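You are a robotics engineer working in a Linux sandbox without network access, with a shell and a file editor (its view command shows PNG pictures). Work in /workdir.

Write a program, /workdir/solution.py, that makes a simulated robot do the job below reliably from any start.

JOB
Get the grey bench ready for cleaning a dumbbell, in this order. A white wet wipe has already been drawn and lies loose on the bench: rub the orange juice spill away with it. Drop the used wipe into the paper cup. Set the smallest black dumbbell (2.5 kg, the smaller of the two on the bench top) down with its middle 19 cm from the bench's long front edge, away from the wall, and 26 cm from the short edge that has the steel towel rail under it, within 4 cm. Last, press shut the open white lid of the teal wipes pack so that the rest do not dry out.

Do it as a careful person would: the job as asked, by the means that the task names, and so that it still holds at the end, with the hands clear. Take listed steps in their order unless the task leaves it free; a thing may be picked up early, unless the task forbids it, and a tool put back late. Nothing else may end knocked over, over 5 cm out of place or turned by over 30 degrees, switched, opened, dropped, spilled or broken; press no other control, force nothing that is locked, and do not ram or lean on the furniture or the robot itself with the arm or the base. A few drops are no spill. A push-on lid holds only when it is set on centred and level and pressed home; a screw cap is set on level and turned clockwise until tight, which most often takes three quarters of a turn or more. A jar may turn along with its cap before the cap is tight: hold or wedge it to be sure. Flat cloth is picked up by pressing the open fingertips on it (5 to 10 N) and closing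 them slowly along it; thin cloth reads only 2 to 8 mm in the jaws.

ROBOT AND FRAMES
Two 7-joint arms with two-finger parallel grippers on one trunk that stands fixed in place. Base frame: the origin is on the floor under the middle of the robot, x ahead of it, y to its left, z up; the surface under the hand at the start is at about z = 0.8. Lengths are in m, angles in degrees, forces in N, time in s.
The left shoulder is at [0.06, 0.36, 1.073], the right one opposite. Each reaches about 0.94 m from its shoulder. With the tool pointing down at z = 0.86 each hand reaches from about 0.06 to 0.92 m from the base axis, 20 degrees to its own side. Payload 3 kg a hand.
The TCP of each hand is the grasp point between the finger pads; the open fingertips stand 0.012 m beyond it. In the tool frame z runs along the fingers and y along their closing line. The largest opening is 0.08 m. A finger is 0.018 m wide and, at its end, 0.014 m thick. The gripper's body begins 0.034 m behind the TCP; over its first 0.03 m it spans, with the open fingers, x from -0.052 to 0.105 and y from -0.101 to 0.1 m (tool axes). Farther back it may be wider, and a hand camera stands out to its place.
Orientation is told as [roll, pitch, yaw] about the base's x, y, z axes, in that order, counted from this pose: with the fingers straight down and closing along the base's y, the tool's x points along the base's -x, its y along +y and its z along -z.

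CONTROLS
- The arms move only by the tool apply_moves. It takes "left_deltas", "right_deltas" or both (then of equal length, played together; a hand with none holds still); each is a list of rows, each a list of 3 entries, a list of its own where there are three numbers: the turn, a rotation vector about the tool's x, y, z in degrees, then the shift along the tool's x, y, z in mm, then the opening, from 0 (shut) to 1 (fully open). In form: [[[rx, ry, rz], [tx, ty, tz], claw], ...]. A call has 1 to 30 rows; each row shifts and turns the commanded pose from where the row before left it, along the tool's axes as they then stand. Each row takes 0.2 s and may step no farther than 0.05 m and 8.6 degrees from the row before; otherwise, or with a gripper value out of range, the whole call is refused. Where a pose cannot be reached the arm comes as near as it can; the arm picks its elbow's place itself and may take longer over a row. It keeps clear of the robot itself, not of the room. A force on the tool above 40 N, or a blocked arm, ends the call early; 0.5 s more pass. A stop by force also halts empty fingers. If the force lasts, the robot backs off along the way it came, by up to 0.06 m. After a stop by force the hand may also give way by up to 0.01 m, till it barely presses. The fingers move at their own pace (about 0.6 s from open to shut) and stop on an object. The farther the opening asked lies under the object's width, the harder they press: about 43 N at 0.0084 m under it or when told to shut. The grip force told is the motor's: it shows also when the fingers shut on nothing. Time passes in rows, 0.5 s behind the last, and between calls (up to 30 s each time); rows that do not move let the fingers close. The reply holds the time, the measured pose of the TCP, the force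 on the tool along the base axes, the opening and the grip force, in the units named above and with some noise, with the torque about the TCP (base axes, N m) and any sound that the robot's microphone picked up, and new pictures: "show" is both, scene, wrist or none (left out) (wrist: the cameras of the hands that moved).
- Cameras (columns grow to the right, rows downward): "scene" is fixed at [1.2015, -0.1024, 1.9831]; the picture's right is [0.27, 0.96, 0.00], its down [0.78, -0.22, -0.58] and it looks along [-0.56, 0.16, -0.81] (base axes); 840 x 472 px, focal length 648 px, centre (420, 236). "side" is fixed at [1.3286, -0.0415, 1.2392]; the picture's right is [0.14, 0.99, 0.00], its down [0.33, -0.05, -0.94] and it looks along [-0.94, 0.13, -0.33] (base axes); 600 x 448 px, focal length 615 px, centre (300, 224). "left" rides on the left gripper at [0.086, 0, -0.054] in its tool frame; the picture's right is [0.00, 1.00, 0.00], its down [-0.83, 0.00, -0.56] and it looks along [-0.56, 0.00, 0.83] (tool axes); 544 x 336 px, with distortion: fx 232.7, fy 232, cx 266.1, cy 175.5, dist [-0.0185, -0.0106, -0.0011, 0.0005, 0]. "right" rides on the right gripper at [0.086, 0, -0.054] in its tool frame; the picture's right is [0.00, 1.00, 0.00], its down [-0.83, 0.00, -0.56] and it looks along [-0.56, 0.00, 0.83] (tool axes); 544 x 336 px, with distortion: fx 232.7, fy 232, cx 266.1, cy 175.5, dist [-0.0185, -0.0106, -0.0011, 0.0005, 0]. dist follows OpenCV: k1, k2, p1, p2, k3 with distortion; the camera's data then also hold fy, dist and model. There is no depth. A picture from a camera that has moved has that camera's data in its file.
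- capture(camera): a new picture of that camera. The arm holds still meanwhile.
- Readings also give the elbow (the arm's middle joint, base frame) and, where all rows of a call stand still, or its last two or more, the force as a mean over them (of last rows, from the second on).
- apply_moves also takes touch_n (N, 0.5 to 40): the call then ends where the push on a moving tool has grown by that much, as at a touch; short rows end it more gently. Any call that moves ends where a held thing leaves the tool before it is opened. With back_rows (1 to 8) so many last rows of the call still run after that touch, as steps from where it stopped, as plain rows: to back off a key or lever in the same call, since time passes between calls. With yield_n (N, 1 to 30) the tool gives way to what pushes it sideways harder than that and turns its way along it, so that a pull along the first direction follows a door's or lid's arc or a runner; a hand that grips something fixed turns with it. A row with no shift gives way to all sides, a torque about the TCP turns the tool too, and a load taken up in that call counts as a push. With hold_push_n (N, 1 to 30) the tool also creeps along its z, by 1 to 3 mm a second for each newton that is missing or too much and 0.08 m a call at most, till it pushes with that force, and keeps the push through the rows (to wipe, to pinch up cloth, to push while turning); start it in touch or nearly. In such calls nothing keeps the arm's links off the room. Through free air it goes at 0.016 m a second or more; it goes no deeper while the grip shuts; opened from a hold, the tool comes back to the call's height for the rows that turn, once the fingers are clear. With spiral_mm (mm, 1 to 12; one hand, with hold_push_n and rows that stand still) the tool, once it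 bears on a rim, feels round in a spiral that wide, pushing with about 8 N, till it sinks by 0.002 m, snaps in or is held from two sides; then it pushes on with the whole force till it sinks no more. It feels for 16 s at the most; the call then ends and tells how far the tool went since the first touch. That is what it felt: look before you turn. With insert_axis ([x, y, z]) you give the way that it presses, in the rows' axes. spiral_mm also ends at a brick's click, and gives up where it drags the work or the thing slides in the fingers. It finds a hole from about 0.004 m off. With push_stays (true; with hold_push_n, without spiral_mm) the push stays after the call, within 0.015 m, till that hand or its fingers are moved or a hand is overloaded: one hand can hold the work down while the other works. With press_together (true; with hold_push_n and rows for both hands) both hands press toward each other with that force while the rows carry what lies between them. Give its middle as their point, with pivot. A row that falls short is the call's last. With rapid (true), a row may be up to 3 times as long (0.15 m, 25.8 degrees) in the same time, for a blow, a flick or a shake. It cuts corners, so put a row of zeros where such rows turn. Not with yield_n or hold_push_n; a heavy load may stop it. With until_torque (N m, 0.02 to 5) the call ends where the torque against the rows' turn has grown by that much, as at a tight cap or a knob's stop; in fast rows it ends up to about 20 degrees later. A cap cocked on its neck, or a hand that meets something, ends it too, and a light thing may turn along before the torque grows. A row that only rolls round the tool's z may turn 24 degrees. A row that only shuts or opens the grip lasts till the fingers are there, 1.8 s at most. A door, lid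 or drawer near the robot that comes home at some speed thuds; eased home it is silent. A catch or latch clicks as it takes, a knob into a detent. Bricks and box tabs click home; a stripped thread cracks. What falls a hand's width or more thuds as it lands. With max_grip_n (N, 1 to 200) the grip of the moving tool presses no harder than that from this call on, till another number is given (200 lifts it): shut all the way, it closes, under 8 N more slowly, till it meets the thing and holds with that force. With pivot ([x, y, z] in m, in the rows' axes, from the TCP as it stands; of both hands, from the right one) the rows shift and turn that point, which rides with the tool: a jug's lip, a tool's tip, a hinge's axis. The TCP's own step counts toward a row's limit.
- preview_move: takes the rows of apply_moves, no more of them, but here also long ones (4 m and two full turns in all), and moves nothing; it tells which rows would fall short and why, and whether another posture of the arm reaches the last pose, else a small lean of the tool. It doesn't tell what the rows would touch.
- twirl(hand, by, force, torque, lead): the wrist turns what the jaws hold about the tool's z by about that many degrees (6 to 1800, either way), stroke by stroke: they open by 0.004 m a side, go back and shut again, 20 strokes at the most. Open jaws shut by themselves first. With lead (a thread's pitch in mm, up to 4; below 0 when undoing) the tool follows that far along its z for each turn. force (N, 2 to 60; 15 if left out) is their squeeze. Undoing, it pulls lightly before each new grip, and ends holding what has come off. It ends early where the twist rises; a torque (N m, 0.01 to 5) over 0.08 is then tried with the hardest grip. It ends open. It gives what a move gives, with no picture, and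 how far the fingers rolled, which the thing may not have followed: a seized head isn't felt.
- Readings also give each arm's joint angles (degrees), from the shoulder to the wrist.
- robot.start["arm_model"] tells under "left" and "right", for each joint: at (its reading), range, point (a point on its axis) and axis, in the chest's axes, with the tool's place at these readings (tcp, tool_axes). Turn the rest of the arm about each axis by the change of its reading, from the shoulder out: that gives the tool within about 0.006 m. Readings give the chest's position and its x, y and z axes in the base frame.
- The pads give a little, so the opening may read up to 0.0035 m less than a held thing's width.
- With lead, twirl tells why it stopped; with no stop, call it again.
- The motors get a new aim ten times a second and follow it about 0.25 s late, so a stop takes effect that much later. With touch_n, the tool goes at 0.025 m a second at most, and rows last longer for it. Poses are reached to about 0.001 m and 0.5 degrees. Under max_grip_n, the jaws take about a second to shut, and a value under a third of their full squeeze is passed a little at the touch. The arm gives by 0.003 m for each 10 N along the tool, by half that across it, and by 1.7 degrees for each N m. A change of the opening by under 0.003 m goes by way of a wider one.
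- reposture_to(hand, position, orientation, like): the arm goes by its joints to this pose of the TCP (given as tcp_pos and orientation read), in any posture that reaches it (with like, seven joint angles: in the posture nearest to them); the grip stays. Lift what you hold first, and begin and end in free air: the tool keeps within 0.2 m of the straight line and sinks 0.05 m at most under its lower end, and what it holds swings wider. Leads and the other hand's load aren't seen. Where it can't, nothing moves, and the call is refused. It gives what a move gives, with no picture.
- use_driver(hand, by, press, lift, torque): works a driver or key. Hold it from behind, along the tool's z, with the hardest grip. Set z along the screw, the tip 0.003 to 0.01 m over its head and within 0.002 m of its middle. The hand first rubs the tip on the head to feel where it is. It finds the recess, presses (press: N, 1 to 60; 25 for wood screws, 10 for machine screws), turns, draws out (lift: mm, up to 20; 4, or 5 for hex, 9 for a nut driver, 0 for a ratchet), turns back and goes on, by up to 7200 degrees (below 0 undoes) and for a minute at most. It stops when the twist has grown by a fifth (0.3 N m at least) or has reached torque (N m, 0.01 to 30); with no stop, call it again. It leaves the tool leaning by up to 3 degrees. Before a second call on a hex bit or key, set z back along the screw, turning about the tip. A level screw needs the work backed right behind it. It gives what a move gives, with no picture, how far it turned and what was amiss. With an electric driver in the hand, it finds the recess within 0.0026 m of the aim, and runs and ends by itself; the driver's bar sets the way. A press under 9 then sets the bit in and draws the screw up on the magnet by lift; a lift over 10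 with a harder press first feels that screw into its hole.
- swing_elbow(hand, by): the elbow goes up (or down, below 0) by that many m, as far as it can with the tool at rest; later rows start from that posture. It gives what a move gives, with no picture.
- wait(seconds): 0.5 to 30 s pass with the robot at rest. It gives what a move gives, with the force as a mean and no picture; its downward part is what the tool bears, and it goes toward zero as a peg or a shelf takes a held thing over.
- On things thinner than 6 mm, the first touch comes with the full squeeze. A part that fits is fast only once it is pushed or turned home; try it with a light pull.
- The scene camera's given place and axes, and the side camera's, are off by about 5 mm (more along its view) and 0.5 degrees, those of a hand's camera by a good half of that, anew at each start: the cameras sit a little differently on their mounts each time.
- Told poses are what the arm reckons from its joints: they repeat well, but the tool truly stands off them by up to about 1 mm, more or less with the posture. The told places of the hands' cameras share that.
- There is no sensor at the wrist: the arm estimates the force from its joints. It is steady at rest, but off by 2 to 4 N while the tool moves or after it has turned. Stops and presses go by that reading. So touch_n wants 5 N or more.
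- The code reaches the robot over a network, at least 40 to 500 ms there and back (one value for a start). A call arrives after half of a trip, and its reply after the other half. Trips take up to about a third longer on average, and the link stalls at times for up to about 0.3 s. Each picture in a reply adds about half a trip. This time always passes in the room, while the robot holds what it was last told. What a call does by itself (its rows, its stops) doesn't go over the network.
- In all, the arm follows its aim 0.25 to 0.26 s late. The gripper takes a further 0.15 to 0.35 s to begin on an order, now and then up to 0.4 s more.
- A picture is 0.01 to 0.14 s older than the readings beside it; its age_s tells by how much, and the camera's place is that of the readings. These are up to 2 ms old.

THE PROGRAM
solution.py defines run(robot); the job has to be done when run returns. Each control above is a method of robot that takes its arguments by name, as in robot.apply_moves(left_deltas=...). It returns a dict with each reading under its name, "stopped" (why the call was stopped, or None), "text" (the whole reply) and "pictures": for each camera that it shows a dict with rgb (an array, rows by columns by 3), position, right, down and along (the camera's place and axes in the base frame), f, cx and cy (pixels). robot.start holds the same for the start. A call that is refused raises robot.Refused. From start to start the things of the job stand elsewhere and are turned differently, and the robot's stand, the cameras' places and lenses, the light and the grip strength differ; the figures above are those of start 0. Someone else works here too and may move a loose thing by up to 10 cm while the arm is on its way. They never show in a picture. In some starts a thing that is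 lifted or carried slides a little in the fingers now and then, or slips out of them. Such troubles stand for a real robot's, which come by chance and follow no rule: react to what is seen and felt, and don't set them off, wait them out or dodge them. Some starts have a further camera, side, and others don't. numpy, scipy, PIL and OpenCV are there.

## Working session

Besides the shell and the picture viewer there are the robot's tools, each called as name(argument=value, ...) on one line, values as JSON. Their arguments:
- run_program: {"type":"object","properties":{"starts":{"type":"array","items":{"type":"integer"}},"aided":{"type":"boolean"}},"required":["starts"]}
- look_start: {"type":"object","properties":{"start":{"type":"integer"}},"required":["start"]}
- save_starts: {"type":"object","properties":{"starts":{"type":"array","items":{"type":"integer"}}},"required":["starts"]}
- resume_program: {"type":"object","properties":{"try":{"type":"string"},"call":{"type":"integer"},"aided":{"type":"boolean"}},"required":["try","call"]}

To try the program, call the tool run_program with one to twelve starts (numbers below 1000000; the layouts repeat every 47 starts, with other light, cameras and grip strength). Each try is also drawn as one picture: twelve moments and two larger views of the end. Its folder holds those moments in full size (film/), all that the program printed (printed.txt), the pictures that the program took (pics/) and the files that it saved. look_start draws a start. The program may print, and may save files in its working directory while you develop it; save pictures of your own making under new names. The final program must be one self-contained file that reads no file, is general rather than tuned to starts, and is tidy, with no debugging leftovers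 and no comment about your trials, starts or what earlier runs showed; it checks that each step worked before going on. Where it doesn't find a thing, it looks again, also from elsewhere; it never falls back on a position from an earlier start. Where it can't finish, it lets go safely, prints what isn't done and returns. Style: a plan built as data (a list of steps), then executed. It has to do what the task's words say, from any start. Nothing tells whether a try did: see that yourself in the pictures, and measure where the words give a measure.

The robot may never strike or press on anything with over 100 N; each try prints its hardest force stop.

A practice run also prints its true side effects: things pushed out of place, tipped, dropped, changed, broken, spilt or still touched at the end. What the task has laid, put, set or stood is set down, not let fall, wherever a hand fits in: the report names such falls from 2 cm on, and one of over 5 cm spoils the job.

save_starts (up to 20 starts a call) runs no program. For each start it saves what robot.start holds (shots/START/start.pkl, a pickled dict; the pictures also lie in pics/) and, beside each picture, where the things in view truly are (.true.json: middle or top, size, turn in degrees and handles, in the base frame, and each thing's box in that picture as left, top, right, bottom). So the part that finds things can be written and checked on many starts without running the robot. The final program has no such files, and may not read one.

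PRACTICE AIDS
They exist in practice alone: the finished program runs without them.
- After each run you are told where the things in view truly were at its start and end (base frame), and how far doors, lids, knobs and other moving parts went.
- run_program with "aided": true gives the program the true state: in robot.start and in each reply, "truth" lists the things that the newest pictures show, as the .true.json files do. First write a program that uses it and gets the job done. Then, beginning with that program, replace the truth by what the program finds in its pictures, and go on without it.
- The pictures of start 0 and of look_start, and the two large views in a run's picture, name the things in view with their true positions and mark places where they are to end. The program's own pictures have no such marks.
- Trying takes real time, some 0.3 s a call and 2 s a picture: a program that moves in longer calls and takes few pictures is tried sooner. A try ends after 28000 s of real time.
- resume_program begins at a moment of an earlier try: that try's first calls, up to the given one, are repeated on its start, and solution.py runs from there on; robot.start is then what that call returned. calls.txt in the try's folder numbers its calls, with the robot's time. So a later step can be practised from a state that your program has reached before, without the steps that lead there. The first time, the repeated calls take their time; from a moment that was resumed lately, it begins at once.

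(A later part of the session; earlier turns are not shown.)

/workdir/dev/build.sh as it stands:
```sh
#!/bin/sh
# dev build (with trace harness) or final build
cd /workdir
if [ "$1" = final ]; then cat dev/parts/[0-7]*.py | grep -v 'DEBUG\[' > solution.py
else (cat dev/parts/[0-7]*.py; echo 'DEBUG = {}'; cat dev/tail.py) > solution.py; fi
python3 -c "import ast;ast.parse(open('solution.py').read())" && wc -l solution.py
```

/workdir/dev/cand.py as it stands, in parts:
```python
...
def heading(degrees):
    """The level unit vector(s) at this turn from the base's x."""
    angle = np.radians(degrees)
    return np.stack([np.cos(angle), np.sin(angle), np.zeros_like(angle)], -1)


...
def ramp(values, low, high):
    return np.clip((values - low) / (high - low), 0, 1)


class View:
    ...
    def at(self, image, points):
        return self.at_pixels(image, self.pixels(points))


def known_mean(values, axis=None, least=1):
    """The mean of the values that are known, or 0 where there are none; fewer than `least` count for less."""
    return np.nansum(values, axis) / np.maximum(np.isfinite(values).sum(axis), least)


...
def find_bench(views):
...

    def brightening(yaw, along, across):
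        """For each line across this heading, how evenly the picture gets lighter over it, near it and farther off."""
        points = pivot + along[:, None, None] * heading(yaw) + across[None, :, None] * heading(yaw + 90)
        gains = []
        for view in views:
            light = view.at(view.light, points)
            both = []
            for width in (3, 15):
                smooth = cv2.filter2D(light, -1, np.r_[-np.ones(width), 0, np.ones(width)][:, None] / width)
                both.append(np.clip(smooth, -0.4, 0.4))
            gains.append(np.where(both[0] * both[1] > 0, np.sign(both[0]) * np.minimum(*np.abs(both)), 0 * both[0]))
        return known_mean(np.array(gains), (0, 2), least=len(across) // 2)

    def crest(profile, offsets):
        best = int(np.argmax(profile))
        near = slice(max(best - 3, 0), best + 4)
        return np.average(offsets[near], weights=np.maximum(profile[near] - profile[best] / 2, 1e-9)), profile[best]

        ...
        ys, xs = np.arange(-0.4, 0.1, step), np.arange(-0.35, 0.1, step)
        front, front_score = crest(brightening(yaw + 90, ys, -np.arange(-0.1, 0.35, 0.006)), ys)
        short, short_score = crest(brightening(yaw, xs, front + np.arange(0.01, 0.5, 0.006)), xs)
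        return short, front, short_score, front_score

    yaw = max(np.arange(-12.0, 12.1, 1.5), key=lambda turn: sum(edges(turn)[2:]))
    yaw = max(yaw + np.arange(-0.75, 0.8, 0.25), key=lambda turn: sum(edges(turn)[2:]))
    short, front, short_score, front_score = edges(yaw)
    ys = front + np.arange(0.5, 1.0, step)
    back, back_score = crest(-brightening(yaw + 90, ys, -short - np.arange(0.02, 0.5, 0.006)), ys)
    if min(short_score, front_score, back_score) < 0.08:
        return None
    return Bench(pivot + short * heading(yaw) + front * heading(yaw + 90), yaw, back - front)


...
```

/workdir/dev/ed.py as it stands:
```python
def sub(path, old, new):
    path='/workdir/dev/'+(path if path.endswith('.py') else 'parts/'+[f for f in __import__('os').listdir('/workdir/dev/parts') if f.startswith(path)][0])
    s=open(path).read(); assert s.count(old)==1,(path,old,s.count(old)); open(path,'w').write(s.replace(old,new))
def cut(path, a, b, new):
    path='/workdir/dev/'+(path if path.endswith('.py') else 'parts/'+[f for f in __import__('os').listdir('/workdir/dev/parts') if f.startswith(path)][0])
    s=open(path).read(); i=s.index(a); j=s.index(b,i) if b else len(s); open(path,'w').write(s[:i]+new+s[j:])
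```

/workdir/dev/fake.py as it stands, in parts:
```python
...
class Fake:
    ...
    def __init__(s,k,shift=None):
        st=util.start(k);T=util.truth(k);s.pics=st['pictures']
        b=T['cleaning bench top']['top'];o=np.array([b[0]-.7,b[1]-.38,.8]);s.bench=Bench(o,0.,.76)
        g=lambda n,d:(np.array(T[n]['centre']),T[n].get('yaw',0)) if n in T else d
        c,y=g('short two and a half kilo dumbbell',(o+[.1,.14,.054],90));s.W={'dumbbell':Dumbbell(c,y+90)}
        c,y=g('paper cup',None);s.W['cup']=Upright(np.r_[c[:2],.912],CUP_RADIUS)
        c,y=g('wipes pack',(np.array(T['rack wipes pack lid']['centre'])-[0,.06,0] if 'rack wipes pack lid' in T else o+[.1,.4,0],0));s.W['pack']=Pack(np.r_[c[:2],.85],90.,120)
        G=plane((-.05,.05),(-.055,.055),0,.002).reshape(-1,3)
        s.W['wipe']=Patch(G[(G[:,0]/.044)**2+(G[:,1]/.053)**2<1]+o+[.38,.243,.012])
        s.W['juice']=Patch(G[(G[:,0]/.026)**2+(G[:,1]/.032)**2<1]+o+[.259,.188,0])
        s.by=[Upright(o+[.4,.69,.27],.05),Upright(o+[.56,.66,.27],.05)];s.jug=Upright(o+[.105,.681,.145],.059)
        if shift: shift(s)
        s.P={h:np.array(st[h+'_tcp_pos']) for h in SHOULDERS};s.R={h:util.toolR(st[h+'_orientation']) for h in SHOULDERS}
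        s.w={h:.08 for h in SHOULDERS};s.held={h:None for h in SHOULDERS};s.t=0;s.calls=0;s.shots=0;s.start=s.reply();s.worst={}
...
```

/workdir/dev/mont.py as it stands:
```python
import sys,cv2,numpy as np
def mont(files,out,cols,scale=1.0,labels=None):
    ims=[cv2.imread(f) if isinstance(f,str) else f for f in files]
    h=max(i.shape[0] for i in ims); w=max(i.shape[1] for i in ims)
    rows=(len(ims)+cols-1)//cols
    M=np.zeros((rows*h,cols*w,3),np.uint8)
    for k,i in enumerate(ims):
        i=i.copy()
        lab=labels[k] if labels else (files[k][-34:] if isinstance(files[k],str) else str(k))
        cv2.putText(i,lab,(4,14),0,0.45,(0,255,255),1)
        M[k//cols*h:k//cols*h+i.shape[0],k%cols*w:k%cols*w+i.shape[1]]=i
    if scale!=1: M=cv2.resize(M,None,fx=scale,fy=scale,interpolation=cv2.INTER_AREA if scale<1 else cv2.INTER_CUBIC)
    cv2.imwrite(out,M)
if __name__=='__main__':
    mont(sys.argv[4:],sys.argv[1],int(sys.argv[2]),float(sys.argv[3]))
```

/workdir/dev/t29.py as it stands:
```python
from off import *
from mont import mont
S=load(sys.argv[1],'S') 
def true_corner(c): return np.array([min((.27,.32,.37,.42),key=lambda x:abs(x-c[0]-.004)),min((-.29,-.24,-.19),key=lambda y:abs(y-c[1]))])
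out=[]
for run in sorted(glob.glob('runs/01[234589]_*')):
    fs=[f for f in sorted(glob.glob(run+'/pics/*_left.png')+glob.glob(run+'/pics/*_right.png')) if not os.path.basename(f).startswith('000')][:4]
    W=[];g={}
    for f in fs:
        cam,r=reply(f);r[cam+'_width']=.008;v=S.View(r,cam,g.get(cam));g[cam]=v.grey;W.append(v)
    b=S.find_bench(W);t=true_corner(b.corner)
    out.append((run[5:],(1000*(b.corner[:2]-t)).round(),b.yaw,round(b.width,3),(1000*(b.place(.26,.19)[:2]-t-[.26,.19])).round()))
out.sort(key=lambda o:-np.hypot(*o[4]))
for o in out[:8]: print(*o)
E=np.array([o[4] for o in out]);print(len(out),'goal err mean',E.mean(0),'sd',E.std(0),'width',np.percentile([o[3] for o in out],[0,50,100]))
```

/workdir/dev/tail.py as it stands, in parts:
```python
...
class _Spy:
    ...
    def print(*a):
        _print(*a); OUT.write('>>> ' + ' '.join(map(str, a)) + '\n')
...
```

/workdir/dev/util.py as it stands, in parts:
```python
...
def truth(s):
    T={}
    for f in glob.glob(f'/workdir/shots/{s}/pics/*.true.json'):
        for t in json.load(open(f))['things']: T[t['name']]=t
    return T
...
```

View /workdir/view/b41.png

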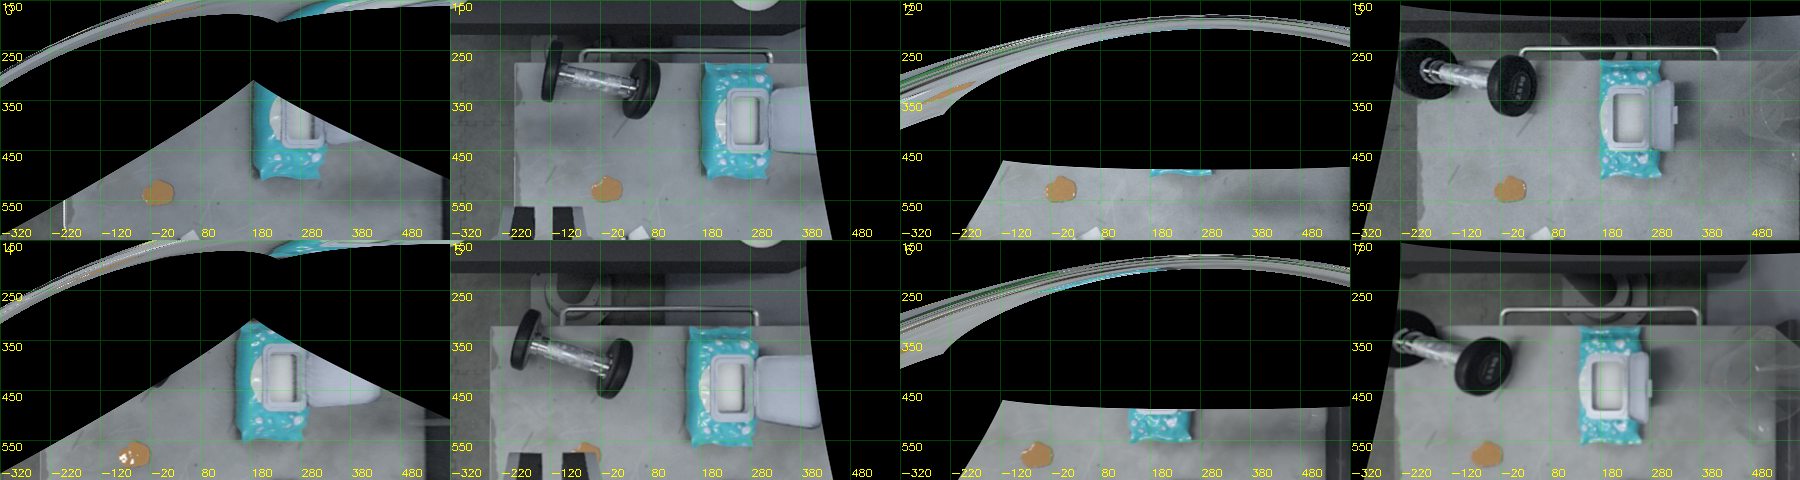

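```bash
cd /workdir && python3 - <<'EOF'
import sys; sys.path.insert(0,'dev')
from util import truth
print(truth(18)['cleaning bench top'])
from ed import *
cut('30','    def brightening(','    def crest(','''    def brightening(yaw, along, across):
        """For each line across this heading, how far the picture gets lighter over it and stays so, unlike a rail."""
        points = pivot + along[:, None, None] * heading(yaw) + across[None, :, None] * heading(yaw + 90)
        gains = []
        for view in views:
            light = cv2.blur(view.at(view.light, points), (1, 3))
            before, beyond = np.roll(light, 2, 0), np.min([np.roll(light, -by, 0) for by in range(2, 15)], 0)
            gains.append(np.clip(beyond - before, 0, 0.4) * ramp(beyond, -0.9, -0.5))
        return known_mean(np.array(gains), (0, 2), least=len(across) // 2)

''')
sub('30','''    back, back_score = crest(-brightening(yaw + 90, ys, -short - np.arange(0.02, 0.5, 0.006)), ys)
''','''    back, back_score = crest(brightening(yaw - 90, -ys, short + np.arange(0.02, 0.5, 0.006)), ys)
''')
sub('30','''    ys = front + np.arange(0.5, 1.0, step)
''','''    ys = front + np.arange(1.0, 0.5, -step)
''')
EOF
cat dev/parts/[0-7]*.py | grep -v 'DEBUG\[' > dev/cand.py; sed -n '/^def find_bench/,/^def in_reach/p' dev/cand.py | tail -24; sed -i 's/(-.29,-.24,-.19)/(-.29,-.24,-.19,-.14)/' dev/t29.py; python3 dev/t29.py /workdir/solution.py | tail -1 & python3 dev/t29.py /workdir/dev/cand.py; wait
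```

```text
{'name': 'cleaning bench top', 'top': [1.02, 0.24, 0.8], 'size': [0.72, 1.36], 'yaw': -90.0}
        return known_mean(np.array(gains), (0, 2), least=len(across) // 2)

    def crest(profile, offsets):
        best = int(np.argmax(profile))
        near = slice(max(best - 3, 0), best + 4)
        return np.average(offsets[near], weights=np.maximum(profile[near] - profile[best] / 2, 1e-9)), profile[best]

    def edges(yaw):
        ys, xs = np.arange(-0.4, 0.1, step), np.arange(-0.35, 0.1, step)
        front, front_score = crest(brightening(yaw + 90, ys, -np.arange(-0.1, 0.35, 0.006)), ys)
        short, short_score = crest(brightening(yaw, xs, front + np.arange(0.01, 0.5, 0.006)), xs)
        return short, front, short_score, front_score

    yaw = max(np.arange(-12.0, 12.1, 1.5), key=lambda turn: sum(edges(turn)[2:]))
    yaw = max(yaw + np.arange(-0.75, 0.8, 0.25), key=lambda turn: sum(edges(turn)[2:]))
    short, front, short_score, front_score = edges(yaw)
    ys = front + np.arange(1.0, 0.5, -step)
    back, back_score = crest(brightening(yaw - 90, -ys, short + np.arange(0.02, 0.5, 0.006)), ys)
    if min(short_score, front_score, back_score) < 0.08:
        return None
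    return Bench(pivot + short * heading(yaw) + front * heading(yaw + 90), yaw, back - front)


def in_reach(points, side):
56 goal err mean [-0.6071  1.6071] sd [4.2957 3.9851] width [0.754 0.764 0.773]Traceback (most recent call last):
  File "/workdir/dev/t29.py", line 11, in <module>
    b=S.find_bench(W);t=true_corner(b.corner)
                                    ^^^^^^^^
AttributeError: 'NoneType' object has no attribute 'corner'
```

```bash
cd /workdir && python3 - <<'EOF'
import sys; sys.path.insert(0,'dev')
from ed import *
sub('30','''            light = cv2.blur(view.at(view.light, points), (1, 3))
            before, beyond = np.roll(light, 2, 0), np.min([np.roll(light, -by, 0) for by in range(2, 15)], 0)
''','''            light = np.pad(view.at(view.light, points), ((3, 15), (0, 0)), constant_values=np.nan)
            light = (light[:-2] + light[1:-1] + light[2:]) / 3
            before, beyond = light[:len(along)], np.min([light[by:by + len(along)] for by in range(4, 17)], 0)
''')
EOF
cat dev/parts/[0-7]*.py | grep -v 'DEBUG\[' > dev/cand.py
python3 - <<'EOF'
s=open('dev/cand.py').read()
s=s.replace("    if min(short_score, front_score, back_score) < 0.08:\n","""    def second(p):
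        b=int(np.argmax(p));q=p.copy();q[max(b-8,0):b+9]=0;return q.max()
    LOG.append([short_score,second(brightening(yaw, np.arange(-0.35, 0.1, step), front + np.arange(0.01, 0.5, 0.006))),front_score,second(brightening(yaw + 90, np.arange(-0.4, 0.1, step), -np.arange(-0.1, 0.35, 0.006))),back_score,second(brightening(yaw - 90, -ys, short + np.arange(0.02, 0.5, 0.006)))])
    if 0:
""")+"\nLOG=[]\n"
open('dev/cand_dbg.py','w').write(s)
EOF
cat >> dev/t29.py <<'EOF'
if hasattr(S,'LOG'):
    L=np.array(S.LOG);print('min',L.min(0),'max',L.max(0),'worst ratio',(L[:,1::2]/L[:,::2]).max(0))
print('yaw',np.percentile([o[2] for o in out],[0,50,100]))
EOF
python3 dev/t29.py /workdir/dev/cand_dbg.py
```

```text
015_start28 [-5. 11.] -0.25 0.755 [-4. 10.]
019_start80 [-1. 11.] -0.25 0.758 [ 0. 10.]
015_start29 [6. 5.] 0.5 0.757 [5. 8.]
014_start101 [-7. -8.] 0.25 0.77 [-7. -6.]
013_start4 [-1.  9.] 0.0 0.755 [-1.  9.]
013_start5 [1. 7.] 0.5 0.753 [-1.  9.]
019_start40 [6. 6.] 0.25 0.761 [5. 7.]
014_start103 [5. 3.] 0.75 0.76 [3. 7.]
56 goal err mean [0.1071 1.5536] sd [2.2731 4.0175] width [0.753 0.763 0.772]
min [0.1635 0.0424 0.1533 0.0271 0.121  0.0347] max [0.3655 0.0918 0.3257 0.115  0.2603 0.0958] worst ratio [0.4702 0.7103 0.7915]
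yaw [-0.25  0.    0.75]
```

```bash
cd /workdir && python3 - <<'EOF'
import re
for src,dst,back in(('dev/cand.py','dev/cand_dbg.py','brightening(yaw - 90, -ys, short + np.arange(0.02, 0.5, 0.006))'),('dev/final_v2.py','dev/old_dbg.py','-brightening(yaw + 90, ys, -short - np.arange(0.02, 0.5, 0.006))')):
    s=open(src).read()
    s=s.replace("    if min(short_score, front_score, back_score) < 0.08:\n",f"""    def second(p):
        b=int(np.argmax(p));q=p.copy();q[max(b-8,0):b+9]=0;return [q.max()/p[b],2*(np.argmax(q)-b)]
    LOG.append(second(brightening(yaw, np.arange(-0.35, 0.1, step), front + np.arange(0.01, 0.5, 0.006)))+second(brightening(yaw + 90, np.arange(-0.4, 0.1, step), -np.arange(-0.1, 0.35, 0.006)))+second({back}))
    if 0:
""")+"\nLOG=[]\n"
    open(dst,'w').write(s)
s=open('dev/t29.py').read()
s=s[:s.index("if hasattr")]+"""L=np.array(S.LOG)
for i,n in enumerate(('short','front','back')): print(sys.argv[1][-11:],n,[(round(a,2),int(b)) for a,b in sorted(map(tuple,L[:,2*i:2*i+2].tolist()))[::-1][:7]])
"""
open('dev/t29.py','w').write(s)
EOF
python3 dev/t29.py /workdir/dev/old_dbg.py | tail -3 > dev/cache/o.txt & python3 dev/t29.py /workdir/dev/cand_dbg.py | tail -3; wait; cat dev/cache/o.txt
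```

```text
cand_dbg.py short [(0.47, 20), (0.41, 36), (0.39, -38), (0.34, 160), (0.33, 30), (0.33, 34), (0.32, 38)]
cand_dbg.py front [(0.71, -18), (0.52, -18), (0.31, 18), (0.27, 256), (0.26, 220), (0.26, 18), (0.26, 216)]
cand_dbg.py back [(0.79, 18), (0.57, 18), (0.44, -18), (0.44, 18), (0.41, 62), (0.37, 172), (0.37, -18)]
/old_dbg.py short [(0.98, 30), (0.95, -54), (0.92, -134), (0.87, -78), (0.87, -132), (0.84, -26), (0.79, -28)]
/old_dbg.py front [(0.73, -18), (0.56, -18), (0.43, -18), (0.39, 18), (0.34, 326), (0.32, 18), (0.3, 18)]
/old_dbg.py back [(0.49, -18), (0.41, -18), (0.38, -18), (0.36, 18), (0.34, 18), (0.26, -238), (0.25, -238)]
```

```bash
cd /workdir && sh dev/build.sh final && cp solution.py dev/final_v3.py && awk 'length>120' solution.py | wc -l; grep -n -i 'debug\|open(\|truth' solution.py; diff dev/final_v2.py solution.py
```

```text
1304 solution.py
0
388c388
<         """For each line across this heading, how evenly the picture gets lighter over it, near it and farther off."""
---
>         """For each line across this heading, how far the picture gets lighter over it and stays so, unlike a rail."""
392,397c392,395
<             light = view.at(view.light, points)
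<             both = []
<             for width in (3, 15):
<                 smooth = cv2.filter2D(light, -1, np.r_[-np.ones(width), 0, np.ones(width)][:, None] / width)
<                 both.append(np.clip(smooth, -0.4, 0.4))
<             gains.append(np.where(both[0] * both[1] > 0, np.sign(both[0]) * np.minimum(*np.abs(both)), 0 * both[0]))
---
>             light = np.pad(view.at(view.light, points), ((3, 15), (0, 0)), constant_values=np.nan)
>             light = (light[:-2] + light[1:-1] + light[2:]) / 3
>             before, beyond = light[:len(along)], np.min([light[by:by + len(along)] for by in range(4, 17)], 0)
>             gains.append(np.clip(beyond - before, 0, 0.4) * ramp(beyond, -0.9, -0.5))
414,415c412,413
<     ys = front + np.arange(0.5, 1.0, step)
<     back, back_score = crest(-brightening(yaw + 90, ys, -short - np.arange(0.02, 0.5, 0.006)), ys)
---
>     ys = front + np.arange(1.0, 0.5, -step)
>     back, back_score = crest(brightening(yaw - 90, -ys, short + np.arange(0.02, 0.5, 0.006)), ys)
```

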